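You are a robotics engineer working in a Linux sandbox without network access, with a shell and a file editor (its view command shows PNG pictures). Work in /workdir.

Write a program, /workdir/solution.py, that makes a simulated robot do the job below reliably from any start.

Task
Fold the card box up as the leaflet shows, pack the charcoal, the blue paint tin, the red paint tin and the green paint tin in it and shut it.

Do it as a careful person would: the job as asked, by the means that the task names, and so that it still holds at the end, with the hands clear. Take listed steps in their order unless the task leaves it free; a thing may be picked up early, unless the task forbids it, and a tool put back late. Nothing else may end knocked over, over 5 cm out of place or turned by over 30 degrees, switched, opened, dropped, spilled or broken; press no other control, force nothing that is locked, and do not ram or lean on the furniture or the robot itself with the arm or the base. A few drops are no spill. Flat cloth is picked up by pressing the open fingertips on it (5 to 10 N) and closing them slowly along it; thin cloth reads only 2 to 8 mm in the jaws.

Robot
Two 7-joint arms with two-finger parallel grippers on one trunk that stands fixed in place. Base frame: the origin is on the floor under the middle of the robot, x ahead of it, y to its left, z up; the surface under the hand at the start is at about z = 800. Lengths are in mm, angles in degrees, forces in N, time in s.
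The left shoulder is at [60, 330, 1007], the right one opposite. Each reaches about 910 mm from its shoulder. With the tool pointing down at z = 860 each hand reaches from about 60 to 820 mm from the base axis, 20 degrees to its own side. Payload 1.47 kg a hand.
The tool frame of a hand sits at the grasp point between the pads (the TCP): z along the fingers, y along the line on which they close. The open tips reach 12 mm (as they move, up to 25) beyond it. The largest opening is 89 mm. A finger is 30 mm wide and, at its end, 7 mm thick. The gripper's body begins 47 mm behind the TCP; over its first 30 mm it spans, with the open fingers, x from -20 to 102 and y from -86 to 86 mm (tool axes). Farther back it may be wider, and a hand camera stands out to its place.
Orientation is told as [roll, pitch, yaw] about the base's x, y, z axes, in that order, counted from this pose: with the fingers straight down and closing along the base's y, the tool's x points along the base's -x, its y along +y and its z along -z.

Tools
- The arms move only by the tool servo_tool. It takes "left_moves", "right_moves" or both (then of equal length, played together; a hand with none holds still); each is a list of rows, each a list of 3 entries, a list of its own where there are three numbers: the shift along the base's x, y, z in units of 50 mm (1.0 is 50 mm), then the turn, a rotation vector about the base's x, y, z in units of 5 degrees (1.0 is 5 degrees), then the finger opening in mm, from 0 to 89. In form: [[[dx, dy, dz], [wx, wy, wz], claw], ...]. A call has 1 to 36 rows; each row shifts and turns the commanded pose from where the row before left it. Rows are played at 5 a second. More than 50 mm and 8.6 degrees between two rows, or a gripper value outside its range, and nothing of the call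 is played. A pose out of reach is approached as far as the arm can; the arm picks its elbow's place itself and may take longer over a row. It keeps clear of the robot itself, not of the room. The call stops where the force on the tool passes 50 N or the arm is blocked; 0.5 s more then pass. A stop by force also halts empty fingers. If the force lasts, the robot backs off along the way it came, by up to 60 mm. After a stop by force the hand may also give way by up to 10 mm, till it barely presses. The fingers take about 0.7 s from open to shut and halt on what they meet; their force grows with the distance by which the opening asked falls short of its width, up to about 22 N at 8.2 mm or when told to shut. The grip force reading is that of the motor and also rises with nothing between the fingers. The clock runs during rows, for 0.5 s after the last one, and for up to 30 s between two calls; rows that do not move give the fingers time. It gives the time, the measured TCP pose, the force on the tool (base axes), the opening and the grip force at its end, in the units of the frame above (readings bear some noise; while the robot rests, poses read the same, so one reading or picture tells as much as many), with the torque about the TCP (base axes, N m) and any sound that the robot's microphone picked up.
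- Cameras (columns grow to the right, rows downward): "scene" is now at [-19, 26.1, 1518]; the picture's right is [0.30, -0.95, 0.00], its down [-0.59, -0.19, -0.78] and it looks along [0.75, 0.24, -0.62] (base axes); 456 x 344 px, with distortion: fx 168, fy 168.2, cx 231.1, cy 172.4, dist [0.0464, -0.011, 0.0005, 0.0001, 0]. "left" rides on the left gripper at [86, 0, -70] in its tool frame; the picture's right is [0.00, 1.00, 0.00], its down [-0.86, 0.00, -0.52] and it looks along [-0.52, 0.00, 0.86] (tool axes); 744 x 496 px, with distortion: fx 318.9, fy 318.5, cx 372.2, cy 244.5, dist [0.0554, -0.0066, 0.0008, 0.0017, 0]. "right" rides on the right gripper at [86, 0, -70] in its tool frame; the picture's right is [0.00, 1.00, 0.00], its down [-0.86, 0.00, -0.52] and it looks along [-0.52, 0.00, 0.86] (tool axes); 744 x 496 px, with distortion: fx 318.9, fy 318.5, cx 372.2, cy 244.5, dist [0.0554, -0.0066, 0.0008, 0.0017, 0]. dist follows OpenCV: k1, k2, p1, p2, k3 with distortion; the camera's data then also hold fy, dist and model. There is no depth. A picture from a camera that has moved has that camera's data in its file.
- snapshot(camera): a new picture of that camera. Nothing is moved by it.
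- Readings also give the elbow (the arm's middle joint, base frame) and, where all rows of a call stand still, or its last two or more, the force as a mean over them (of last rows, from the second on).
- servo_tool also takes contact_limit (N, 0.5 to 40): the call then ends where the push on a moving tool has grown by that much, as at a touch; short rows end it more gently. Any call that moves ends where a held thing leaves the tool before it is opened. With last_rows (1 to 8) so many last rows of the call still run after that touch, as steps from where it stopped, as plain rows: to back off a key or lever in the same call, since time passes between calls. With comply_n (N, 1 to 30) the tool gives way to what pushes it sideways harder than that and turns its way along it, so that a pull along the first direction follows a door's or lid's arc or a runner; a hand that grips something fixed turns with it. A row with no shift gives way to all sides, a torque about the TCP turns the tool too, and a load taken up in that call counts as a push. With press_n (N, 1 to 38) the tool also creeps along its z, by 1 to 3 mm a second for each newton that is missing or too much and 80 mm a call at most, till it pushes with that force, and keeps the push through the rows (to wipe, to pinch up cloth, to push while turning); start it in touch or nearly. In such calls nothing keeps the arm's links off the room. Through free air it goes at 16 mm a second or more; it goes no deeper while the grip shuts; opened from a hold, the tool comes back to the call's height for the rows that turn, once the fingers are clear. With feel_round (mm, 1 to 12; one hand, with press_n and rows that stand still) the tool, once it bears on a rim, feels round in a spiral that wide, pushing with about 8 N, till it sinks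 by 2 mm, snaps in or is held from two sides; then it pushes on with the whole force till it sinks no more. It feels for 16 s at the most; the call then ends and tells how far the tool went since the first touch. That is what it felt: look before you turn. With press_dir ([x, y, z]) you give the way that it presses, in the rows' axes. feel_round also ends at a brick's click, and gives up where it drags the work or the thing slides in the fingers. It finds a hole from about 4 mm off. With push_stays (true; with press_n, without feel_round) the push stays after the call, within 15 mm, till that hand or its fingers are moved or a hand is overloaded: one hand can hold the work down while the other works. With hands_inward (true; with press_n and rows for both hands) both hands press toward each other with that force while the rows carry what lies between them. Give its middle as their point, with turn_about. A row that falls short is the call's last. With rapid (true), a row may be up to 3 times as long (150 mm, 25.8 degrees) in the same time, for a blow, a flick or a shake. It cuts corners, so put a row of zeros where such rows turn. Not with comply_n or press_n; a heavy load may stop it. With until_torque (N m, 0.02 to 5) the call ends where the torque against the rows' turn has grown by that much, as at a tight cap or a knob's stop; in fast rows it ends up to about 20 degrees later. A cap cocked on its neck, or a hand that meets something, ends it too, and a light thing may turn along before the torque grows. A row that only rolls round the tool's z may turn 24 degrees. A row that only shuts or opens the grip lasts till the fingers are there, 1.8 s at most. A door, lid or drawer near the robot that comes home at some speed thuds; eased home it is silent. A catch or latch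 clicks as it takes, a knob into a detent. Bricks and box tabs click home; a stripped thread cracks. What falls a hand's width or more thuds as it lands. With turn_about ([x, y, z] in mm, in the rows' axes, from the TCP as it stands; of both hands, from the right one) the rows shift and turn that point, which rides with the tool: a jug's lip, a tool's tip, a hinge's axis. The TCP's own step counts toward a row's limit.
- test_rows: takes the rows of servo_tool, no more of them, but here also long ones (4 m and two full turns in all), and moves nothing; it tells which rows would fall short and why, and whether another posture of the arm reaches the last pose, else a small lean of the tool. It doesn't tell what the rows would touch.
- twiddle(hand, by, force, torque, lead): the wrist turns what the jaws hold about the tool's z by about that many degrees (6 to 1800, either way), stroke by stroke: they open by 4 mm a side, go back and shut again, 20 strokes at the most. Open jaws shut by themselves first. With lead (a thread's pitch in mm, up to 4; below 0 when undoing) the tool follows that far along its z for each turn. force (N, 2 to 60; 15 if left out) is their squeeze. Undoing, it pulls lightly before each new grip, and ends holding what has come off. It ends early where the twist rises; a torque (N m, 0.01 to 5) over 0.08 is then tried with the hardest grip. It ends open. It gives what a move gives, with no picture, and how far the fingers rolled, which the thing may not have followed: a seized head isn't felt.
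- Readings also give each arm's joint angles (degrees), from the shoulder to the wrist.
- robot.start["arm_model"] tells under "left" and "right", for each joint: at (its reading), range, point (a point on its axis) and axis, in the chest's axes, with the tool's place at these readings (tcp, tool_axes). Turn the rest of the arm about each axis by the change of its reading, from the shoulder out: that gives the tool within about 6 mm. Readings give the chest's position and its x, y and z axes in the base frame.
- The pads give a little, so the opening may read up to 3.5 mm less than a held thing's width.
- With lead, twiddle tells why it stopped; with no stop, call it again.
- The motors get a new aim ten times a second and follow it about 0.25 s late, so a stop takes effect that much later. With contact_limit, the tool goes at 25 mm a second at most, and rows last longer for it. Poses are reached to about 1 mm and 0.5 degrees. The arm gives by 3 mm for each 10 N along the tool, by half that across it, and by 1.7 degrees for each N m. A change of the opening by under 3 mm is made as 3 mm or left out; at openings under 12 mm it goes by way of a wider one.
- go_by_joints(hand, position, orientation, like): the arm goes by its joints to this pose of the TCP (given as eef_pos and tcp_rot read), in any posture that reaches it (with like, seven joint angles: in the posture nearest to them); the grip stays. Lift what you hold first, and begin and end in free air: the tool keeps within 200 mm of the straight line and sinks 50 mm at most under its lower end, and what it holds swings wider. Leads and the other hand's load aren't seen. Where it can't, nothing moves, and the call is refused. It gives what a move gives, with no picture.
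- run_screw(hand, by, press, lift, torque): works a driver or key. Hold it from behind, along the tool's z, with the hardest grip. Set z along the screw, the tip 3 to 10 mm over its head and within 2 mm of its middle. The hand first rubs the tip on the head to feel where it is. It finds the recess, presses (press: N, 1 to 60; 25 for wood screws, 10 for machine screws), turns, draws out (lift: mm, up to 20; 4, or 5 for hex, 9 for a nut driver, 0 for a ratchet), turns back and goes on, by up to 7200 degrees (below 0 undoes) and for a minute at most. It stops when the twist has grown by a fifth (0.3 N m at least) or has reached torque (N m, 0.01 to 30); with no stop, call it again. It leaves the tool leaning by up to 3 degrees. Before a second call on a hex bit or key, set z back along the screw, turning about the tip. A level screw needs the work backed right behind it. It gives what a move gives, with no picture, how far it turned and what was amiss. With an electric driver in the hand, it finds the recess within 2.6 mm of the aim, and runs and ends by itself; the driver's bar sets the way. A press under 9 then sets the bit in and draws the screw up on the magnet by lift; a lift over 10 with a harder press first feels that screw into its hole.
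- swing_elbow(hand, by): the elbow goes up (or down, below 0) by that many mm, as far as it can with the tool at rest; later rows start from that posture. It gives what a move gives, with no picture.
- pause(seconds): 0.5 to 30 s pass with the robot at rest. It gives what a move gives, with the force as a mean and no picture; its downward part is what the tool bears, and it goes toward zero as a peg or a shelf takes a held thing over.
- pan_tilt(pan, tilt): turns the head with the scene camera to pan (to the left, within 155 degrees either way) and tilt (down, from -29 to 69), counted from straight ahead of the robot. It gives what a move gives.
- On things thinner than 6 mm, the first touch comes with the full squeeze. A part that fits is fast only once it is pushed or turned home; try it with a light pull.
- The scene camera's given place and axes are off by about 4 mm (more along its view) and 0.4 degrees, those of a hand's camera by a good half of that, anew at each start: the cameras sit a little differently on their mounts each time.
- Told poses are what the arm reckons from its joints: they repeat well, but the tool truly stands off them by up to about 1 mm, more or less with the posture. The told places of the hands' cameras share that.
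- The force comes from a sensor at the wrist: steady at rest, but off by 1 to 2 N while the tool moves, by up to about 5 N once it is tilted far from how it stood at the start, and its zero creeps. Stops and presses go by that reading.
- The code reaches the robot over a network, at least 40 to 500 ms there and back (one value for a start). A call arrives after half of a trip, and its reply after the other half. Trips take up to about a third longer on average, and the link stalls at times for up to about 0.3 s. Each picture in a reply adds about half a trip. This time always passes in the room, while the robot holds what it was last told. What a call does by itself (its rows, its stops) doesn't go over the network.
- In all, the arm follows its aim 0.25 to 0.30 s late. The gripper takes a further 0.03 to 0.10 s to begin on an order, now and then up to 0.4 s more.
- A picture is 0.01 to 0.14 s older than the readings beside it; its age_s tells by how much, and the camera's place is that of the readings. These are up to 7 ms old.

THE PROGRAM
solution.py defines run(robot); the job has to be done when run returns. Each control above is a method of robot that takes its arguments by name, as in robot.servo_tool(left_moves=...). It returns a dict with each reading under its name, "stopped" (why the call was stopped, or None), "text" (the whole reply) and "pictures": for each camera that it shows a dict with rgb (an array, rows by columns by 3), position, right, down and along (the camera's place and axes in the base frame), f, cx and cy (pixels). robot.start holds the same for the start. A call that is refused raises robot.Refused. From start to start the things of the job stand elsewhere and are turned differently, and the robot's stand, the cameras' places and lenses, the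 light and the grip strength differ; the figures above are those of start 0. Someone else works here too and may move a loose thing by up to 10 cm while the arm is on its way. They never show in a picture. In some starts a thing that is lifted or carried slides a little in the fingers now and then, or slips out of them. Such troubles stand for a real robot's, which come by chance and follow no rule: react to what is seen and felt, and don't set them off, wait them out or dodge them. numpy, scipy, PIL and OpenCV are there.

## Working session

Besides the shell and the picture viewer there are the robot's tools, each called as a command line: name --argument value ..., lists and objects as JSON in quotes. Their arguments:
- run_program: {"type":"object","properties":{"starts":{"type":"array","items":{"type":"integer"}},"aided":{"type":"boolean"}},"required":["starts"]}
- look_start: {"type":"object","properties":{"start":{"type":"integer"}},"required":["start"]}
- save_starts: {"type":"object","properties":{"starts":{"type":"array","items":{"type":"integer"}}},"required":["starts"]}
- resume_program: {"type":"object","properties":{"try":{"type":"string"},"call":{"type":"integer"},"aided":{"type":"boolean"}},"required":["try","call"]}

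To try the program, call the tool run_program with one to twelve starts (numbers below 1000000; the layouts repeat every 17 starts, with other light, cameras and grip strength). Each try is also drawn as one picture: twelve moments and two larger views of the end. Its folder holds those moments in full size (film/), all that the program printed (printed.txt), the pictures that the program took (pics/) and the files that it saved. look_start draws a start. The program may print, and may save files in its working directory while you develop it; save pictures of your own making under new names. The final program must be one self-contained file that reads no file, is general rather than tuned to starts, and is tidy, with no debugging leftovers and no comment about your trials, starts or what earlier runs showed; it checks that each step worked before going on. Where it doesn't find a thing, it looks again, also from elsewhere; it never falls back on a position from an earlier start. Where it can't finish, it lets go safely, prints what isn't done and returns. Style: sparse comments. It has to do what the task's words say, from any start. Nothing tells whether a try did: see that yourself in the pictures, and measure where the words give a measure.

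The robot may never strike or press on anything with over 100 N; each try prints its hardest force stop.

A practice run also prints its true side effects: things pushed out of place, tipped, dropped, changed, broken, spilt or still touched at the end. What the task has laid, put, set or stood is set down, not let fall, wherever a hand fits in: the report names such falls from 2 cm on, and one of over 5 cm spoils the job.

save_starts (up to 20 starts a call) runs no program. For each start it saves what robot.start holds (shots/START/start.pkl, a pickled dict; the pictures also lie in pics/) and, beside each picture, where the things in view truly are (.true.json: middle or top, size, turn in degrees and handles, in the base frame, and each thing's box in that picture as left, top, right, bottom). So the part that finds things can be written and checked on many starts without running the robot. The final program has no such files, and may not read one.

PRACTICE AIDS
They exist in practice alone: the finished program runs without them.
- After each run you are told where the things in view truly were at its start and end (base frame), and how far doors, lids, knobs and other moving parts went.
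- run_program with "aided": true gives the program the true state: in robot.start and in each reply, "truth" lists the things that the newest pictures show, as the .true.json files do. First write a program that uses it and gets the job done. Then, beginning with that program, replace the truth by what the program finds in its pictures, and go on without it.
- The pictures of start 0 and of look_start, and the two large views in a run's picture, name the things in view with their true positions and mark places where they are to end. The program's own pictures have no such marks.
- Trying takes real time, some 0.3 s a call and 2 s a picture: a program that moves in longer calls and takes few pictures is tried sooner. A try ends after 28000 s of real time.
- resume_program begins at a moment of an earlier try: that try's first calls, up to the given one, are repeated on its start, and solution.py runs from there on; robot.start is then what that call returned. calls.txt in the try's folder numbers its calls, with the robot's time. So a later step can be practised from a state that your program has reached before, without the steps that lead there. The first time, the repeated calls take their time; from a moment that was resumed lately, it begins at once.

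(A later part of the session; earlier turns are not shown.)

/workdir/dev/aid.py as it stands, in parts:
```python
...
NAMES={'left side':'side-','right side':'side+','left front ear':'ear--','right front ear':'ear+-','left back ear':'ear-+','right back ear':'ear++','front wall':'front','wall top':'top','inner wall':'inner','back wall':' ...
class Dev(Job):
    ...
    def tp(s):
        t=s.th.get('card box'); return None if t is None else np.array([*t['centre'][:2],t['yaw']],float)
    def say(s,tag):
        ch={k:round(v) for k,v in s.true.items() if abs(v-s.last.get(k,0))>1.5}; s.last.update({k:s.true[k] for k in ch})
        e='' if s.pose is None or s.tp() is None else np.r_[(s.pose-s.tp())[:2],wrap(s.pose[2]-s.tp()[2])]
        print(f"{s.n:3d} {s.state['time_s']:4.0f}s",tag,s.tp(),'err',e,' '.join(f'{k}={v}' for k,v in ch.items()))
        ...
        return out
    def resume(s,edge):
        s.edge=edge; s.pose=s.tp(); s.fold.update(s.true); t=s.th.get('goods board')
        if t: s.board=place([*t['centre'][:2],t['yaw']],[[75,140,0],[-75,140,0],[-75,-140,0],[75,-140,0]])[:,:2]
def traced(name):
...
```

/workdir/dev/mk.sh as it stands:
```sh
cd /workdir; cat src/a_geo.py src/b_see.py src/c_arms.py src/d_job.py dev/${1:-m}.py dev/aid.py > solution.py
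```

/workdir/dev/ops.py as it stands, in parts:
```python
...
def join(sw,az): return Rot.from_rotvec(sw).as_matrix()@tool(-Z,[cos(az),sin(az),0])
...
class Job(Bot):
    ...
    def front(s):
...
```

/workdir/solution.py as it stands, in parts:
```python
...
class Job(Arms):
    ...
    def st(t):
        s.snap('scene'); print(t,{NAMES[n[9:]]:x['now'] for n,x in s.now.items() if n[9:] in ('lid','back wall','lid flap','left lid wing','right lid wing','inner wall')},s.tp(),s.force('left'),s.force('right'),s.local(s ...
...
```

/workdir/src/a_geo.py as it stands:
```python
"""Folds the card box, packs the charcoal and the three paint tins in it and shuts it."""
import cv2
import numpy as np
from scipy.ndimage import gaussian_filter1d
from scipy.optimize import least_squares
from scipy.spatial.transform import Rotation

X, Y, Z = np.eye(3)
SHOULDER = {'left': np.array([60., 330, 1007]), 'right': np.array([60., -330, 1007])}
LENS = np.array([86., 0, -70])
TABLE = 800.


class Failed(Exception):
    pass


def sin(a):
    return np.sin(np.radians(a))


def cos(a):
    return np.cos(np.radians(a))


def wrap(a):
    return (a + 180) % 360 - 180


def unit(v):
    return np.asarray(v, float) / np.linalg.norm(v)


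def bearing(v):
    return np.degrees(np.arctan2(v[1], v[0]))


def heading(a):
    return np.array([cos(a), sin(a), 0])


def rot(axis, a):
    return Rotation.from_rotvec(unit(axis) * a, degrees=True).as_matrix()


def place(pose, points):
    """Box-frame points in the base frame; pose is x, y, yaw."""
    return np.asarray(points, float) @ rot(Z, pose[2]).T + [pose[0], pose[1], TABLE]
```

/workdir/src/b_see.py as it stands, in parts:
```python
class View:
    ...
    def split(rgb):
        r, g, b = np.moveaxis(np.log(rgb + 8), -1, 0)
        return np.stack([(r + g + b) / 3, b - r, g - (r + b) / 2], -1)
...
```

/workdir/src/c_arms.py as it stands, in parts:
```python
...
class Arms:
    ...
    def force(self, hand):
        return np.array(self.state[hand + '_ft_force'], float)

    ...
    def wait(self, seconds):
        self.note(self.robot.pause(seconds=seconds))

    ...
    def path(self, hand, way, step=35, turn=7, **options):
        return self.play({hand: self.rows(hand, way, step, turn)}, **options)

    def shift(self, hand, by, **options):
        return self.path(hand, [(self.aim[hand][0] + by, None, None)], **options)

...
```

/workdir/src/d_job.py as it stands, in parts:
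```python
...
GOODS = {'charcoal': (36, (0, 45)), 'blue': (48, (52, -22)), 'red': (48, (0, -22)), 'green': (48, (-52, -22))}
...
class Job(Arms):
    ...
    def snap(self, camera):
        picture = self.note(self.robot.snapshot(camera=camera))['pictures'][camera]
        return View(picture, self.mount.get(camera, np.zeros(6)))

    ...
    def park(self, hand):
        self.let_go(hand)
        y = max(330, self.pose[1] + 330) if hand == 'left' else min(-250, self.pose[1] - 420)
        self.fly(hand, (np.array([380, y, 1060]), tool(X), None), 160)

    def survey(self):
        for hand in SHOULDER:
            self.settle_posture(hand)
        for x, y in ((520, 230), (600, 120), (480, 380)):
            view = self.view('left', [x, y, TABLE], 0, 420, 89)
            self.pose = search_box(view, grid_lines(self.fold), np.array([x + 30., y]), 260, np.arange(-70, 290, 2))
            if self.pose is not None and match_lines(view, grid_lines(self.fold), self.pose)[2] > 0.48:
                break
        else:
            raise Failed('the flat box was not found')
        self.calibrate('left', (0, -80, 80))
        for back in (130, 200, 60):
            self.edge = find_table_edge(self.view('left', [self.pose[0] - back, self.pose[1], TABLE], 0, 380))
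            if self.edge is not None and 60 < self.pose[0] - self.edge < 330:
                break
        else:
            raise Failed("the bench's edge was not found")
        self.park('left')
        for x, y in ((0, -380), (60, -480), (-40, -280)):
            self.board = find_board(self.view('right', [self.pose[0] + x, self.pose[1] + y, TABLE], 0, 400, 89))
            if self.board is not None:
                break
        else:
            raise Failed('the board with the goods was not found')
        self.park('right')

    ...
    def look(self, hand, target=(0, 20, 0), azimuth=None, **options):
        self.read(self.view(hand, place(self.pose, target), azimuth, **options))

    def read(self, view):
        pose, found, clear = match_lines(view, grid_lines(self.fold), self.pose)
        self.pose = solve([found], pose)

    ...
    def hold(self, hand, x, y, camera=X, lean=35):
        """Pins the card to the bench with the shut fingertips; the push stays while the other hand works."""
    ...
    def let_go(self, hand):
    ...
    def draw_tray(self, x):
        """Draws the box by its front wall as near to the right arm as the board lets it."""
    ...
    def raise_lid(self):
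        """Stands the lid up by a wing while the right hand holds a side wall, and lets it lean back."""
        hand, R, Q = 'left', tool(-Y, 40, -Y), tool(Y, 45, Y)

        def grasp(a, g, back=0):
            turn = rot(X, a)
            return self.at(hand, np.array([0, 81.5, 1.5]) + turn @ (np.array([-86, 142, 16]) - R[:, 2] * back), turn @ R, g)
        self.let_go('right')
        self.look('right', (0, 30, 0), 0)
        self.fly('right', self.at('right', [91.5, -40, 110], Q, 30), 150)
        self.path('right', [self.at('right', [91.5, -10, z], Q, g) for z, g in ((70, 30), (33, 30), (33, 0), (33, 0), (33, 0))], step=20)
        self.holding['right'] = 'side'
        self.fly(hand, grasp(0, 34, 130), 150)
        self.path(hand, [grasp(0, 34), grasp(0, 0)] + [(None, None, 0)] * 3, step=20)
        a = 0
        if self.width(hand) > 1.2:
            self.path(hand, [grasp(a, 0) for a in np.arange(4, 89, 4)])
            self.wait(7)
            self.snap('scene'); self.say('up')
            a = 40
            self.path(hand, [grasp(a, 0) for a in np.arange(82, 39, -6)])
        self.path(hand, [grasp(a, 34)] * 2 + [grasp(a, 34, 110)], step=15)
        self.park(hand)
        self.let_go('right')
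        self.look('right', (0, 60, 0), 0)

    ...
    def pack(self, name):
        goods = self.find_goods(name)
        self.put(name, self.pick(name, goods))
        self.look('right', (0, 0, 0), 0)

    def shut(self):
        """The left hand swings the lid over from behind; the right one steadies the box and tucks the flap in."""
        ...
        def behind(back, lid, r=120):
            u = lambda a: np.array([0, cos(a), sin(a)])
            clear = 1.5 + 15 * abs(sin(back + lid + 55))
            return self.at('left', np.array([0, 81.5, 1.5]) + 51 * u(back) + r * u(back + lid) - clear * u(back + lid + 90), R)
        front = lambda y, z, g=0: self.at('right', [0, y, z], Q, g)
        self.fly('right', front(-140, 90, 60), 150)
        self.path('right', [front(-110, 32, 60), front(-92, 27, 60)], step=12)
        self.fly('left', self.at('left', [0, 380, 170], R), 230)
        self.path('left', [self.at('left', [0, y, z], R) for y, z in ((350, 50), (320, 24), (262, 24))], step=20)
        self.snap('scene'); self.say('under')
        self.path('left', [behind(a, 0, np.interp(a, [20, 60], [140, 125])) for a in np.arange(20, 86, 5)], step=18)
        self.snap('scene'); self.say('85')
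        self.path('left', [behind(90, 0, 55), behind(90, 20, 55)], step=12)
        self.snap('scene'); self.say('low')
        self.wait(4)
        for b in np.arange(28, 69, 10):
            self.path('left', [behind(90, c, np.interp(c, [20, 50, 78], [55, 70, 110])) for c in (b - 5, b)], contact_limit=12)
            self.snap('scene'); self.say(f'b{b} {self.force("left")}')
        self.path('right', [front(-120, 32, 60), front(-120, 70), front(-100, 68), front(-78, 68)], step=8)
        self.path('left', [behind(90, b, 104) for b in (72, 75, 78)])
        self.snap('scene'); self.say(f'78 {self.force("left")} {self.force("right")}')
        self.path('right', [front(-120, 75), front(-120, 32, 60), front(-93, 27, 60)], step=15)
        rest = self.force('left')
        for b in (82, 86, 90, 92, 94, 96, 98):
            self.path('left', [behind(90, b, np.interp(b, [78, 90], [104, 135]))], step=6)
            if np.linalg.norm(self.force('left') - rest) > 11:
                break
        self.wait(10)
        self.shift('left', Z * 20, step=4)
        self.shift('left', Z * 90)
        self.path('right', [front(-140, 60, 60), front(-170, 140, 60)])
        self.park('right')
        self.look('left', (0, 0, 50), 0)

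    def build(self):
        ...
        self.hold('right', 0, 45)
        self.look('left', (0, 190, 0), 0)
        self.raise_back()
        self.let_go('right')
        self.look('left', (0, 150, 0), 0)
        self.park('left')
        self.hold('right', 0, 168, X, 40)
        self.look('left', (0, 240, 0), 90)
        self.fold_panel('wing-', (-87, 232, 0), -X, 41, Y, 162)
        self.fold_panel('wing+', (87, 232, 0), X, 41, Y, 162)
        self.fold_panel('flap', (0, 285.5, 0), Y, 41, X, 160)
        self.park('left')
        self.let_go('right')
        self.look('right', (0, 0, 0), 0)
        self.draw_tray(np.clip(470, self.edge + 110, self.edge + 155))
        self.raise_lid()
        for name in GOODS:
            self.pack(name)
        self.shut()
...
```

resume_program --try "054_start16" --call 326 --aided true

```text
start 16: the program ran to its end; ended at 771 s after 23 calls; force stops 0; side effects: paint parcel lid is still touched; picture: runs/055_start16/film.png
truly, at the start (base frame, mm): card box middle [609.0, 304.0, 801.0], turned -41.0 degrees; charcoal middle [487.0, -5.0, 819.0], turned -106.0 degrees; card box inside top [610.0, 305.0, 803.0], turned -41.0 degrees; blue paint tin middle [688.0, -36.0, 819.0], turned -119.0 degrees; red paint tin middle [607.0, -82.0, 819.0], turned -104.0 degrees; green paint tin middle [570.0, 4.0, 819.0], turned -89.0 degrees; card box left front ear middle [450.0, 300.0, 801.0], turned to -0.0 degrees (shut 90.0, open 0.0); card box inner wall middle [501.0, 180.0, 801.0], turned to -0.0 degrees (shut 90.0, open 0.0); card box wall top middle [519.0, 201.0, 801.0], turned to -0.0 degrees (shut 90.0, open 0.0); card box left side middle [520.0, 381.0, 801.0], turned to 0.0 degrees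 (shut 90.0, open 0.0); card box front wall middle [538.0, 223.0, 801.0], turned to -0.0 degrees (shut 90.0, open 0.0); goods board middle [582.0, -37.0, 804.0], turned -109.0 degrees; card box left back ear middle [590.0, 461.0, 801.0], turned to 0.0 degrees (shut 90.0, open 0.0); card box right front ear middle [627.0, 146.0, 801.0], turned to -0.0 degrees (shut 90.0, open 0.0); card box back wall middle [679.0, 385.0, 801.0], turned to -0.0 degrees (shut 90.0, open 0.0); card box right side middle [697.0, 227.0, 801.0], turned to 0.0 degrees (shut 90.0, open 0.0)
truly, at the end (base frame, mm): card box middle [530.0, 181.0, 801.0], turned 0.0 degrees; charcoal middle [487.0, -14.0, 819.0], turned -106.0 degrees; green paint tin middle [570.0, 4.0, 819.0], turned -89.0 degrees; card box front wall middle [531.0, 99.0, 827.0], turned to 89.5 degrees (shut 90.0, open 0.0); card box wall top middle [531.0, 102.0, 853.0], turned to 80.3 degrees (shut 90.0, open 0.0); card box inner wall middle [531.0, 106.0, 829.0], turned to 98.8 degrees (shut 90.0, open 0.0); card box lid flap middle [531.0, 112.0, 847.0], turned to 95.0 degrees (shut 90.0, open 0.0); card box lid middle [530.0, 188.0, 860.0], turned to 86.3 degrees (shut 90.0, open 0.0); card box left lid wing middle [443.0, 182.0, 841.0], turned to 89.9 degrees (shut 90.0, open 0.0); card box right lid wing middle [616.0, 183.0, 841.0], turned to 94.6 degrees (shut 90.0, open 0.0); card box left side middle [439.0, 180.0, 827.0], turned to 89.9 degrees (shut 90.0, open 0.0); card box right side middle [621.0, 181.0, 827.0], turned to 90.5 degrees (shut 90.0, open 0.0); goods board middle [582.0, -37.0, 804.0], turned -109.0 degrees; card box back wall middle [530.0, 263.0, 827.0], turned to 88.0 degrees (shut 90.0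, open 0.0); card box left back ear middle [467.0, 259.0, 827.0], turned to 89.5 degrees (shut 90.0, open 0.0); top plan chest drawer middle [791.0, -20.0, 532.0], slid to 0.0 (shut 0.0, open 613.0)
truly, parts that move: card box left front ear turns from 90 (shut) to 0 (open) degrees: -0 at the start, -0 to -0 on the way, -0 at the end; card box inner wall turns from 90 (shut) to 0 (open) degrees: -0 at the start, -0 to 99.8 on the way, 98.8 at the end; card box wall top turns from 90 (shut) to 0 (open) degrees: -0 at the start, -0 to 80.6 on the way, 80.3 at the end; card box left side turns from 90 (shut) to 0 (open) degrees: 0 at the start, 0 to 89.9 on the way, 89.9 at the end; card box front wall turns from 90 (shut) to 0 (open) degrees: -0 at the start, -0 to 90.5 on the way, 89.5 at the end; card box left back ear turns from 90 (shut) to 0 (open) degrees: 0 at the start, 0 to 90.1 on the way, 89.5 at the end; card box right front ear turns from 90 (shut) to 0 (open) degrees: -0 at the start, -0 to 90 on the way, 89.6 at the end; card box back wall turns from 90 (shut) to 0 (open) degrees: -0 at the start, -0 to 90.5 on the way, 88 at the end
pressed {'inner': 98.8, 'flap': 95.2, 'lid': 92.1, 'wing-': 89.9, 'back': 90.5} [530. 181.   0.] [-5.2  2.4 16.7] [ 0.7 -0.1 -0.1] [ -0.8 -53.9  61.6]
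more {'inner': 98.8, 'flap': 95.3, 'lid': 92.1, 'wing-': 89.9, 'back': 90.5} [530. 181.   0.] [-6.9  2.7 21.3] [ 0.7 -0.1  0.1] [ -0.8 -53.9  61.5]
more {'inner': 98.8, 'flap': 95.5, 'lid': 92.1, 'wing-': 89.9, 'back': 90.5} [530. 181.   0.] [-9.5  3.7 27.7] [0.6 0.  0. ] [ -0.8 -53.8  61.5]
up {'inner': 98.8, 'flap': 98.3, 'lid': 92.2, 'wing-': 89.9, 'back': 90.5} [530. 181.   0.] [-6.   2.5 19.7] [ 0.6 -0.3  0. ] [ -0.5 -54.   61.3]
up {'inner': 98.8, 'flap': 98.5, 'lid': 92.2, 'wing-': 89.9, 'back': 90.5} [530. 181.   0.] [-2.8  1.4 11.3] [ 0.4 -0.3  0.2] [ -0.4 -54.1  61.4]
up {'inner': 98.8, 'flap': 98.5, 'lid': 92.3, 'wing-': 89.9, 'back': 90.4} [530. 181.   0.] [0.1 0.5 3.4] [ 0.5 -0.1  0. ] [ -0.6 -54.   61.8]
up {'inner': 98.8, 'flap': 95.0, 'lid': 91.3, 'wing-': 89.9, 'back': 90.0} [530. 181.   0.] [-0.3  0.4  1. ] [0.5 0.3 0. ] [ -2.  -54.2  63.7]
up {'inner': 98.8, 'flap': 95.0, 'lid': 90.0, 'wing-': 89.9, 'back': 89.8} [530. 181.   0.] [-0.3  0.6  0.9] [0.5 0.1 0. ] [ -1.9 -55.1  68.1]
up {'inner': 98.8, 'flap': 95.0, 'lid': 88.4, 'wing-': 89.9, 'back': 89.5} [530. 181.   0.] [-0.6  0.3  0.9] [0.5 0.2 0. ] [ -1.8 -55.   72.7]
up {'inner': 98.8, 'flap': 95.0, 'lid': 87.2, 'wing-': 89.9, 'back': 89.0} [530. 181.   0.] [-0.7  0.8  0.8] [ 0.5  0.2 -0.1] [ -1.8 -55.   76.1]
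up {'inner': 98.8, 'flap': 95.0, 'lid': 86.3, 'wing-': 89.9, 'back': 88.0} [530. 181.   0.] [-0.8  0.7  0.7] [0.5 0.2 0. ] [ -2.1 -54.9  80.8]
```

```bash
cd /workdir
python3 - <<'E'
p='src/d_job.py'; s=open(p).read()
old=s[s.index("        self.snap('scene'); self.say('under')"):s.index("        self.path('right', [front(-140, 60, 60)")]
new='''        self.path('left', [behind(a, 0, np.interp(a, [20, 60], [140, 125])) for a in np.arange(20, 86, 5)], step=18)
        self.path('left', [behind(90, 0, 50), behind(90, 20, 48)], step=12)
        self.wait(4)
        r=self.path('left', [behind(90, b, np.interp(b, [20, 64], [48, 62])) for b in np.arange(24, 69, 4)], contact_limit=14)
        self.st(f'68 {r}')
        self.path('right', [front(-125, 32, 60), front(-125, 76), front(-95, 76), front(-85, 70), front(-77, 68)], step=8)
        self.st('pushed')
        for b in (71,74,77,80):
            r=self.path('left', [behind(90, b, 62)], contact_limit=8)
            self.st(f'{b} {r}')
        self.path('right', [front(-120, 75), front(-120, 32, 60), front(-92, 27, 60)], step=15)
        self.st('stop')
        rest = self.force('left')
        self.path('left', [behind(90, 82, 100), behind(90, 84, 135), behind(90, 90, 135)], step=10)
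        for b in (92, 94, 96, 98):
            self.path('left', [behind(90, b, 135)], step=6)
            if np.linalg.norm(self.force('left') - rest) > 9:
                break
        self.st('pressed')
        self.wait(15)
        self.shift('left', Z * 20, step=4)
        self.shift('left', Z * 90)
        self.st('off')
'''
s=s.replace(old,new)
s=s.replace("            self.snap('scene'); self.say('up')\n","")
s=s.replace("-X, 41, Y, 162)","-X, 41, Y, 146)").replace(" X, 41, Y, 162)"," X, 41, Y, 152)").replace("Y, 41, X, 160)","Y, 41, X, 125)")
s=s.replace("""        self.park('left')
        self.hold('right', 0, 168, X, 40)
""","""        self.park('left')
        self.hold('right', 0, 168, X, 40)
        self.rest_of_it()

    def rest_of_it(self):
""")
open(p,'w').write(s)
p='dev/aid.py'; s=open(p).read()
s=s.replace("    def resume(s,edge):","""    def st(s,t):
        s.snap('scene'); print('  ',t,' '.join(f"{NAMES[n[9:]]}={x['now']:.0f}" for n,x in s.now.items() if n[9:] in ('lid','back wall','lid flap','left lid wing','right lid wing')),s.tp(),s.force('left'),s.force('right'))
    def resume(s,edge):""")
open(p,'w').write(s)
E
cat > dev/t1.py <<'E'
TRACE='fold_panel raise_lid shut'.split()
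def main(s):
    s.snap('scene'); s.resume(420); s.say('start')
    s.hold('right', 0, 168, X, 40); s.rest_of_it(); s.wait(30); s.st('30s'); s.wait(30); s.st('60s')
E
sh dev/mk.sh t1; sed -n 208,216p runs/053_start16/calls.txt | tr '\n' ';'
```

```text
208 501.4 s servo_tool;209 503.1 s servo_tool;210 503.4 s snapshot;211 505.4 s servo_tool;212 506.4 s servo_tool;213 506.6 s snapshot;214 508.9 s servo_tool;215 510.6 s servo_tool;216 512.5 s servo_tool;
```

resume_program --try "053_start16" --call 215 --aided true

```text
start 16: the program ran to its end; ended at 636 s after 54 calls; force stops 0; side effects: paint parcel front is still touched; paint parcel inner is still touched; picture: runs/056_start16/film.png
truly, at the start (base frame, mm): card box middle [609.0, 304.0, 801.0], turned -41.0 degrees; charcoal middle [487.0, -5.0, 819.0], turned -106.0 degrees; card box inside top [610.0, 305.0, 803.0], turned -41.0 degrees; blue paint tin middle [688.0, -36.0, 819.0], turned -119.0 degrees; red paint tin middle [607.0, -82.0, 819.0], turned -104.0 degrees; green paint tin middle [570.0, 4.0, 819.0], turned -89.0 degrees; card box left front ear middle [450.0, 300.0, 801.0], turned to -0.0 degrees (shut 90.0, open 0.0); card box inner wall middle [501.0, 180.0, 801.0], turned to -0.0 degrees (shut 90.0, open 0.0); card box wall top middle [519.0, 201.0, 801.0], turned to -0.0 degrees (shut 90.0, open 0.0); card box left side middle [520.0, 381.0, 801.0], turned to 0.0 degrees (shut 90.0, open 0.0); card box front wall middle [538.0, 223.0, 801.0], turned to -0.0 degrees (shut 90.0, open 0.0); goods board middle [582.0, -37.0, 804.0], turned -109.0 degrees; card box left back ear middle [590.0, 461.0, 801.0], turned to 0.0 degrees (shut 90.0, open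 0.0); card box right front ear middle [627.0, 146.0, 801.0], turned to -0.0 degrees (shut 90.0, open 0.0); card box back wall middle [679.0, 385.0, 801.0], turned to -0.0 degrees (shut 90.0, open 0.0); card box right side middle [697.0, 227.0, 801.0], turned to 0.0 degrees (shut 90.0, open 0.0)
truly, at the end (base frame, mm): card box middle [574.0, 176.0, 802.0], turned 0.0 degrees; charcoal middle [487.0, -5.0, 819.0], turned -106.0 degrees; card box inside top [574.0, 177.0, 803.0], turned 0.0 degrees; green paint tin middle [570.0, 4.0, 819.0], turned -89.0 degrees; card box wall top middle [574.0, 97.0, 853.0], turned to 80.5 degrees (shut 90.0, open 0.0); card box inner wall middle [574.0, 101.0, 829.0], turned to 99.9 degrees (shut 90.0, open 0.0); card box front wall middle [574.0, 94.0, 827.0], turned to 89.6 degrees (shut 90.0, open 0.0); card box right front ear middle [636.0, 97.0, 827.0], turned to 89.6 degrees (shut 90.0, open 0.0); card box right side middle [666.0, 176.0, 827.0], turned to 89.5 degrees (shut 90.0, open 0.0); card box left side middle [482.0, 176.0, 827.0], turned to 89.9 degrees (shut 90.0, open 0.0); goods board middle [582.0, -37.0, 804.0], turned -109.0 degrees; card box right back ear middle [637.0, 255.0, 827.0], turned to 87.4 degrees (shut 90.0, open 0.0); card box left back ear middle [511.0, 256.0, 827.0], turned to 85.9 degrees (shut 90.0, open 0.0); card box back wall middle [574.0, 283.0, 804.0], turned to 4.8 degrees (shut 90.0, open 0.0); card box left lid wing middle [486.0, 387.0, 831.0], turned to 86.0 degrees (shut 90.0, open 0.0); card box lid middle [574.0, 385.0, 811.0], turned to -0.6 degrees (shut 90.0, open 0.0)
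truly, parts that move: card box left front ear turns from 90 (shut) to 0 (open) degrees: -0 at the start, -65.9 to 148.1 on the way, 89.6 at the end; card box inner wall turns from 90 (shut) to 0 (open) degrees: -0 at the start, -0 to 109.8 on the way, 99.9 at the end; card box wall top turns from 90 (shut) to 0 (open) degrees: -0 at the start, -0 to 80.6 on the way, 80.5 at the end; card box left side turns from 90 (shut) to 0 (open) degrees: 0 at the start, 0 to 156.9 on the way, 89.9 at the end; card box front wall turns from 90 (shut) to 0 (open) degrees: -0 at the start, -0.1 to 90.5 on the way, 89.6 at the end; card box left back ear turns from 90 (shut) to 0 (open) degrees: 0 at the start, -65.8 to 145 on the way, 85.9 at the end; card box right front ear turns from 90 (shut) to 0 (open) degrees: -0 at the start, -37.6 to 146.5 on the way, 89.6 at the end; card box back wall turns from 90 (shut) to 0 (open) degrees: -0 at the start, -0 to 82.6 on the way, 4.8 at the end
  1  511s start [575. 176.   0.] err [0. 0. 0.] ear-+=86 ear++=88 back=3 lid=-2 side-=90 side+=90 flap=51 top=80
 22  560s fold_panel wing- [576. 177.   0.] err [0. 0. 0.] lid=0 wing-=86 inner=99
 39  601s fold_panel wing+ [575. 177.   0.] err [0. 0. 0.] wing+=87
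 47  623s fold_panel flap [575. 178.   0.] err [0. 0. 0.] flap=73
Traceback (most recent call last):
  File "solution.py", line 905, in run
    try: main(s)
         ~~~~^^^
  File "solution.py", line 851, in main
    s.hold('right', 0, 168, X, 40); s.rest_of_it(); s.wait(30); s.st('30s'); s.wait(30); s.st('60s')
                                    ~~~~~~~~~~~~^^
  File "solution.py", line 842, in rest_of_it
    self.draw_tray(np.clip(470, self.edge + 110, self.edge + 155))
    ~~~~~~~~~~~~~~^^^^^^^^^^^^^^^^^^^^^^^^^^^^^^^^^^^^^^^^^^^^^^^^
  File "solution.py", line 668, in draw_tray
    self.pose = np.array([dx, max(y, self.clear_of_board(dx, yaw, room)), yaw])
                                     ~~~~~~~~~~~~~~~~~~~^^^^^^^^^^^^^^^
  File "solution.py", line 456, in clear_of_board
    rim = np.concatenate([np.linspace(a, b, 30) for a, b in zip(self.board, np.roll(self.board, 1, 0))])
                                                                            ~~~~~~~^^^^^^^^^^^^^^^^^^
numpy.exceptions.AxisError: axis 0 is out of bounds for array of dimension 0
 54  636s end [574. 176.   0.] err [ 0. -1.  0.] front=90 ear--=90 ear+-=90
```

```bash
cd /workdir && python3 - <<'E'
p='dev/aid.py'; s=open(p).read()
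s=s.replace("def resume(s,edge):","def resume(s,edge,board=None):").replace("t=s.th.get('goods board')\n","t=s.th.get('goods board') or board and dict(centre=board,yaw=board[2])\n")
open(p,'w').write(s)
E
cat > dev/t1.py <<'E'
TRACE='raise_lid shut'.split()
def main(s):
    s.snap('scene'); s.resume(420,(582,-37,-109)); s.say('start'); s.holding['right']='loose'
    s.park('left'); s.let_go('right'); s.look('right', (0, 0, 0), 0)
    s.draw_tray(530); s.raise_lid()
    for name in GOODS: s.pack(name)
    s.shut(); s.wait(30); s.st('30s'); s.wait(30); s.st('60s')
E
sh dev/mk.sh t1
```

```text
(no output)
```

resume_program --try "056_start16" --call 262 --aided true

```text
start 16: the program ran to its end; ended at 916 s after 123 calls; force stops 0; side effects: none; picture: runs/057_start16/film.png
truly, at the start (base frame, mm): card box middle [609.0, 304.0, 801.0], turned -41.0 degrees; charcoal middle [487.0, -5.0, 819.0], turned -106.0 degrees; card box inside top [610.0, 305.0, 803.0], turned -41.0 degrees; blue paint tin middle [688.0, -36.0, 819.0], turned -119.0 degrees; red paint tin middle [607.0, -82.0, 819.0], turned -104.0 degrees; green paint tin middle [570.0, 4.0, 819.0], turned -89.0 degrees; card box left front ear middle [450.0, 300.0, 801.0], turned to -0.0 degrees (shut 90.0, open 0.0); card box inner wall middle [501.0, 180.0, 801.0], turned to -0.0 degrees (shut 90.0, open 0.0); card box wall top middle [519.0, 201.0, 801.0], turned to -0.0 degrees (shut 90.0, open 0.0); card box left side middle [520.0, 381.0, 801.0], turned to 0.0 degrees (shut 90.0, open 0.0); card box front wall middle [538.0, 223.0, 801.0], turned to -0.0 degrees (shut 90.0, open 0.0); goods board middle [582.0, -37.0, 804.0], turned -109.0 degrees; card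 box left back ear middle [590.0, 461.0, 801.0], turned to 0.0 degrees (shut 90.0, open 0.0); card box right front ear middle [627.0, 146.0, 801.0], turned to -0.0 degrees (shut 90.0, open 0.0); card box back wall middle [679.0, 385.0, 801.0], turned to -0.0 degrees (shut 90.0, open 0.0); card box right side middle [697.0, 227.0, 801.0], turned to 0.0 degrees (shut 90.0, open 0.0)
truly, at the end (base frame, mm): card box middle [530.0, 186.0, 801.0], turned 0.0 degrees; card box lid middle [530.0, 193.0, 853.0], turned to 92.3 degrees (shut 90.0, open 0.0); card box wall top middle [530.0, 107.0, 853.0], turned to 80.2 degrees (shut 90.0, open 0.0); card box lid flap middle [530.0, 116.0, 832.0], turned to 87.4 degrees (shut 90.0, open 0.0); card box inner wall middle [530.0, 111.0, 829.0], turned to 98.9 degrees (shut 90.0, open 0.0); card box right lid wing middle [618.0, 189.0, 833.0], turned to 88.1 degrees (shut 90.0, open 0.0); card box front wall middle [530.0, 104.0, 827.0], turned to 89.5 degrees (shut 90.0, open 0.0); card box back wall middle [530.0, 268.0, 827.0], turned to 87.5 degrees (shut 90.0, open 0.0); card box right side middle [622.0, 186.0, 827.0], turned to 90.4 degrees (shut 90.0, open 0.0); card box left side middle [439.0, 186.0, 827.0], turned to 89.9 degrees (shut 90.0, open 0.0); card box right front ear middle [592.0, 107.0, 827.0], turned to 89.6 degrees (shut 90.0, open 0.0); card box right back ear middle [593.0, 264.0, 827.0], turned to 89.5 degrees (shut 90.0, open 0.0); goods board middle [582.0, -37.0, 804.0], turned -109.0 degrees; tube tray middle [510.0, -500.0, 815.0], turned 90.0 degrees
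truly, parts that move: card box left front ear turns from 90 (shut) to 0 (open) degrees: -0 at the start, -0 to -0 on the way, -0 at the end; card box inner wall turns from 90 (shut) to 0 (open) degrees: -0 at the start, -0 to 99.9 on the way, 98.9 at the end; card box wall top turns from 90 (shut) to 0 (open) degrees: -0 at the start, -0 to 80.6 on the way, 80.2 at the end; card box left side turns from 90 (shut) to 0 (open) degrees: 0 at the start, 0 to 90 on the way, 89.9 at the end; card box front wall turns from 90 (shut) to 0 (open) degrees: -0 at the start, -0 to 90.5 on the way, 89.5 at the end; card box left back ear turns from 90 (shut) to 0 (open) degrees: 0 at the start, 0 to 90.1 on the way, 89.9 at the end; card box right front ear turns from 90 (shut) to 0 (open) degrees: -0 at the start, -0 to 89.6 on the way, 89.6 at the end; card box back wall turns from 90 (shut) to 0 (open) degrees: -0 at the start, -0 to 90.5 on the way, 87.5 at the end
  1  624s start [575. 178.   0.] err [0. 0. 0.] back=4 ear-+=86 ear++=87 wing-=86 wing+=87 flap=73 side-=90 side+=90 inner=99 top=80 front=90
 28  688s raise_lid  [530. 183.   0.] err [0. 0. 0.] back=39 ear+-=90
   68 False lid=67 flap=73 back=90 wing+=88 wing-=88 [530. 183.   0.] [0.  2.8 2.9] [ 0.6 -2.6 -0.3]
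   pushed flap=105 lid=68 back=90 wing+=88 wing-=88 [530. 183.   0.] [-0.8  1.6  2.2] [ 0.5 -0.9  0.3]
   71 False flap=105 lid=69 back=90 wing+=88 wing-=88 [530. 183.   0.] [-3.2  3.2  5.9] [ 0.5 -1.7  0. ]
   74 False flap=106 lid=70 back=90 wing+=88 wing-=88 [530. 183.   0.] [-3.8  4.3  6.9] [ 0.6 -1.8 -0.2]
   77 False flap=108 lid=72 back=90 wing+=88 wing-=88 [530. 183.   0.] [-2.7  4.3  8.4] [ 0.3 -2.4 -0.2]
   80 False flap=109 lid=74 back=90 wing+=88 wing-=88 [530. 182.   0.] [-4.   5.8 10.3] [ 0.7 -2.8 -0.3]
   stop flap=96 lid=81 back=90 wing+=88 wing-=88 [530. 185.   0.] [-0.1  1.2  2.1] [ 0.6 -2.1  0. ]
   pressed flap=88 lid=92 wing+=88 wing-=88 back=90 [530. 186.   0.] [-4.3  1.6 11. ] [ 0.2  0.3 -0.3]
   off flap=87 lid=92 wing-=88 wing+=88 [530. 186.   0.] [-0.6  0.3  0.4] [ 0.3  0.3 -0.3]
119  853s shut  [530. 186.   0.] err [0. 0. 0.] back=88 lid=92 ear-+=90 ear++=90 wing-=88 flap=87
   30s lid=92 flap=87 wing+=88 wing-=88 back=88 [530. 186.   0.] [-0.7  0.3  0.3] [ 0.7  0.4 -0.4]
   60s lid=92 flap=87 wing+=88 wing-=88 back=88 [530. 186.   0.] [-0.9  0.2  0.2] [ 0.5  0.5 -0.3]
```

```bash
cd /workdir
tail -34 runs/057_start16/calls.txt | tr '\n' ';'
cat > dev/t1.py <<'E'
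TRACE=[]
def main(s):
    s.snap('scene'); s.resume(420,(582,-37,-109)); s.st('start'); s.snap('right'); s.snap('left')
    print(s.state['left_torque'],s.state['right_torque'],[(n[9:],x['centre']) for n,x in s.now.items() if 'card box ' in n and 'centre' in x])
    for k in range(6):
        s.shift('right',-Y*1.5); s.st('back'); print(s.state['left_torque'],s.state['right_torque'])
    s.snap('right')
E
sh dev/mk.sh t1
```

```text
352 792.1 s servo_tool;353 795.8 s servo_tool;354 798.4 s servo_tool;355 803.1 s pause;356 806.3 s servo_tool;357 806.5 s snapshot;358 811.2 s servo_tool;359 811.4 s snapshot;360 812.5 s servo_tool;361 812.7 s snapshot;362 813.8 s servo_tool;363 814.0 s snapshot;364 815.1 s servo_tool;365 815.3 s snapshot;366 816.4 s servo_tool;367 816.6 s snapshot;368 819.2 s servo_tool;369 819.5 s snapshot;370 822.3 s servo_tool;371 823.2 s servo_tool;372 824.2 s servo_tool;373 824.5 s snapshot;374 840.3 s pause;375 842.0 s servo_tool;376 843.4 s servo_tool;377 843.6 s snapshot;378 845.5 s servo_tool;379 849.2 s servo_tool;380 853.0 s servo_tool;381 853.2 s snapshot;382 884.0 s pause;383 884.2 s snapshot;384 915.0 s pause;385 915.3 s snapshot;
```

resume_program --try "057_start16" --call 366 --aided true

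```text
start 16: the program ran to its end; ended at 826 s after 17 calls; force stops 0; side effects: paint parcel lid is still touched; picture: runs/058_start16/film.png
truly, at the start (base frame, mm): card box middle [609.0, 304.0, 801.0], turned -41.0 degrees; charcoal middle [487.0, -5.0, 819.0], turned -106.0 degrees; card box inside top [610.0, 305.0, 803.0], turned -41.0 degrees; blue paint tin middle [688.0, -36.0, 819.0], turned -119.0 degrees; red paint tin middle [607.0, -82.0, 819.0], turned -104.0 degrees; green paint tin middle [570.0, 4.0, 819.0], turned -89.0 degrees; card box left front ear middle [450.0, 300.0, 801.0], turned to -0.0 degrees (shut 90.0, open 0.0); card box inner wall middle [501.0, 180.0, 801.0], turned to -0.0 degrees (shut 90.0, open 0.0); card box wall top middle [519.0, 201.0, 801.0], turned to -0.0 degrees (shut 90.0, open 0.0); card box left side middle [520.0, 381.0, 801.0], turned to 0.0 degrees (shut 90.0, open 0.0); card box front wall middle [538.0, 223.0, 801.0], turned to -0.0 degrees (shut 90.0, open 0.0); goods board middle [582.0, -37.0, 804.0], turned -109.0 degrees; card box left back ear middle [590.0, 461.0, 801.0], turned to 0.0 degrees (shut 90.0, open 0.0); card box right front ear middle [627.0, 146.0, 801.0], turned to -0.0 degrees (shut 90.0, open 0.0); card box back wall middle [679.0, 385.0, 801.0], turned to -0.0 degrees (shut 90.0, open 0.0); card box right side middle [697.0, 227.0, 801.0], turned to 0.0 degrees (shut 90.0, open 0.0)
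truly, at the end (base frame, mm): card box wall top middle [531.0, 103.0, 853.0], turned to 80.2 degrees (shut 90.0, open 0.0); card box lid flap middle [531.0, 111.0, 858.0], turned to 96.7 degrees (shut 90.0, open 0.0); card box lid middle [531.0, 187.0, 866.0], turned to 79.7 degrees (shut 90.0, open 0.0); card box front wall middle [531.0, 100.0, 827.0], turned to 89.5 degrees (shut 90.0, open 0.0); card box inner wall middle [531.0, 107.0, 829.0], turned to 98.9 degrees (shut 90.0, open 0.0); card box back wall middle [531.0, 263.0, 827.0], turned to 90.5 degrees (shut 90.0, open 0.0); card box left lid wing middle [443.0, 181.0, 847.0], turned to 88.0 degrees (shut 90.0, open 0.0); card box right lid wing middle [618.0, 181.0, 847.0], turned to 88.3 degrees (shut 90.0, open 0.0); card box left side middle [439.0, 182.0, 827.0], turned to 89.9 degrees (shut 90.0, open 0.0); card box right side middle [622.0, 182.0, 827.0], turned to 90.4 degrees (shut 90.0, open 0.0); goods board middle [582.0, -37.0, 804.0], turned -109.0 degrees; top plan chest drawer middle [791.0, -20.0, 532.0], slid to 0.0 (shut 0.0, open 613.0)
truly, parts that move: card box left front ear turns from 90 (shut) to 0 (open) degrees: -0 at the start, -0 to -0 on the way, -0 at the end; card box inner wall turns from 90 (shut) to 0 (open) degrees: -0 at the start, -0 to 99.9 on the way, 98.9 at the end; card box wall top turns from 90 (shut) to 0 (open) degrees: -0 at the start, -0 to 80.2 on the way, 80.2 at the end; card box left side turns from 90 (shut) to 0 (open) degrees: 0 at the start, 0 to 89.9 on the way, 89.9 at the end; card box front wall turns from 90 (shut) to 0 (open) degrees: -0 at the start, -0 to 89.5 on the way, 89.5 at the end; card box left back ear turns from 90 (shut) to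 0 (open) degrees: 0 at the start, 0 to 90.1 on the way, 90 at the end; card box right front ear turns from 90 (shut) to 0 (open) degrees: -0 at the start, -0 to -0 on the way, -0 at the end; card box back wall turns from 90 (shut) to 0 (open) degrees: -0 at the start, -0 to 90.5 on the way, 90.5 at the end
   start flap=109 lid=74 back=90 wing-=88 wing+=88 [531. 182.   0.] [-3.7  5.2 11. ] [ 0.3 -3.  -0.2]
[0.04, 0.05, 0.03] [-0.09, 0.06, 0.07] [('lid flap', [531.0, 117.0, 871.0]), ('wall top', [531.0, 104.0, 853.0]), ('lid', [531.0, 189.0, 872.0]), ('front wall', [531.0, 101.0, 827.0]), ('inner wall', [531.0, 108.0, 829.0]), ('back wall', [531.0, 264.0, 827.0]), ('left lid wing', [443.0, 181.0, 854.0]), ('right lid wing', [618.0, 181.0, 854.0]), ('left side', [439.0, 182.0, 827.0]), ('right side', [622.0, 182.0, 827.0])]
   back flap=108 lid=75 back=90 wing-=88 wing+=88 [531. 182.   0.] [-3.2  4.9 10. ] [ 0.4 -2.5 -0.2]
[0.03, 0.02, 0.04] [-0.08, 0.05, 0.05]
   back flap=101 lid=76 back=90 wing-=88 wing+=88 [531. 182.   0.] [-2.5  4.9  9. ] [ 0.3 -2.6 -0.4]
[0.03, 0.02, 0.03] [-0.04, 0.06, 0.06]
   back flap=97 lid=76 back=90 wing-=88 wing+=88 [531. 182.   0.] [-1.9  4.4  7.6] [ 0.3 -1.4 -0.4]
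[0.02, -0.01, 0.04] [-0.06, 0.05, 0.06]
   back flap=97 lid=79 back=90 wing-=88 wing+=88 [531. 182.   0.] [-0.2  3.4  4.3] [ 0.5  0.2 -0.5]
[0.04, -0.05, 0.07] [-0.01, 0.07, 0.08]
   back flap=97 lid=79 back=90 wing-=88 wing+=88 [531. 182.   0.] [0.  2.6 3.4] [ 0.3  0.9 -0.5]
[0.03, -0.04, 0.06] [-0.02, 0.06, 0.07]
   back flap=97 lid=80 back=90 wing-=88 wing+=88 [531. 182.   0.] [-0.2  2.3  3.1] [ 0.6  0.8 -0.1]
[0.01, -0.07, 0.1] [-0.04, 0.08, 0.08]
```

```bash
cd /workdir && python3 - <<'E'
import cv2,glob,numpy as np
fs=sorted(glob.glob('runs/053*/pics/*.png'))[3:]
print([(i,f.split('/')[-1][:-4]) for i,f in enumerate(fs)][:36])
a=[cv2.imread(fs[i])[:330] for i in (12,15,24,25,35,43)]
cv2.imwrite('dev/s.png',np.vstack([np.hstack(a[k:k+2]) for k in (0,2,4)]))
E
```

```text
[(0, '005_left'), (1, '008_left'), (2, '010_left'), (3, '013_left'), (4, '015_left'), (5, '019_right'), (6, '037_left'), (7, '046_left'), (8, '053_left'), (9, '079_left'), (10, '084_left'), (11, '093_left'), (12, '099_left'), (13, '122_left'), (14, '131_left'), (15, '139_left'), (16, '144_right'), (17, '149_left'), (18, '158_left'), (19, '162_left'), (20, '168_right'), (21, '170_right'), (22, '172_right'), (23, '174_right'), (24, '183_right'), (25, '201_right'), (26, '215_right'), (27, '219_right'), (28, '231_left'), (29, '252_left'), (30, '255_left'), (31, '262_left'), (32, '282_left'), (33, '301_left'), (34, '313_left'), (35, '317_right')]
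```

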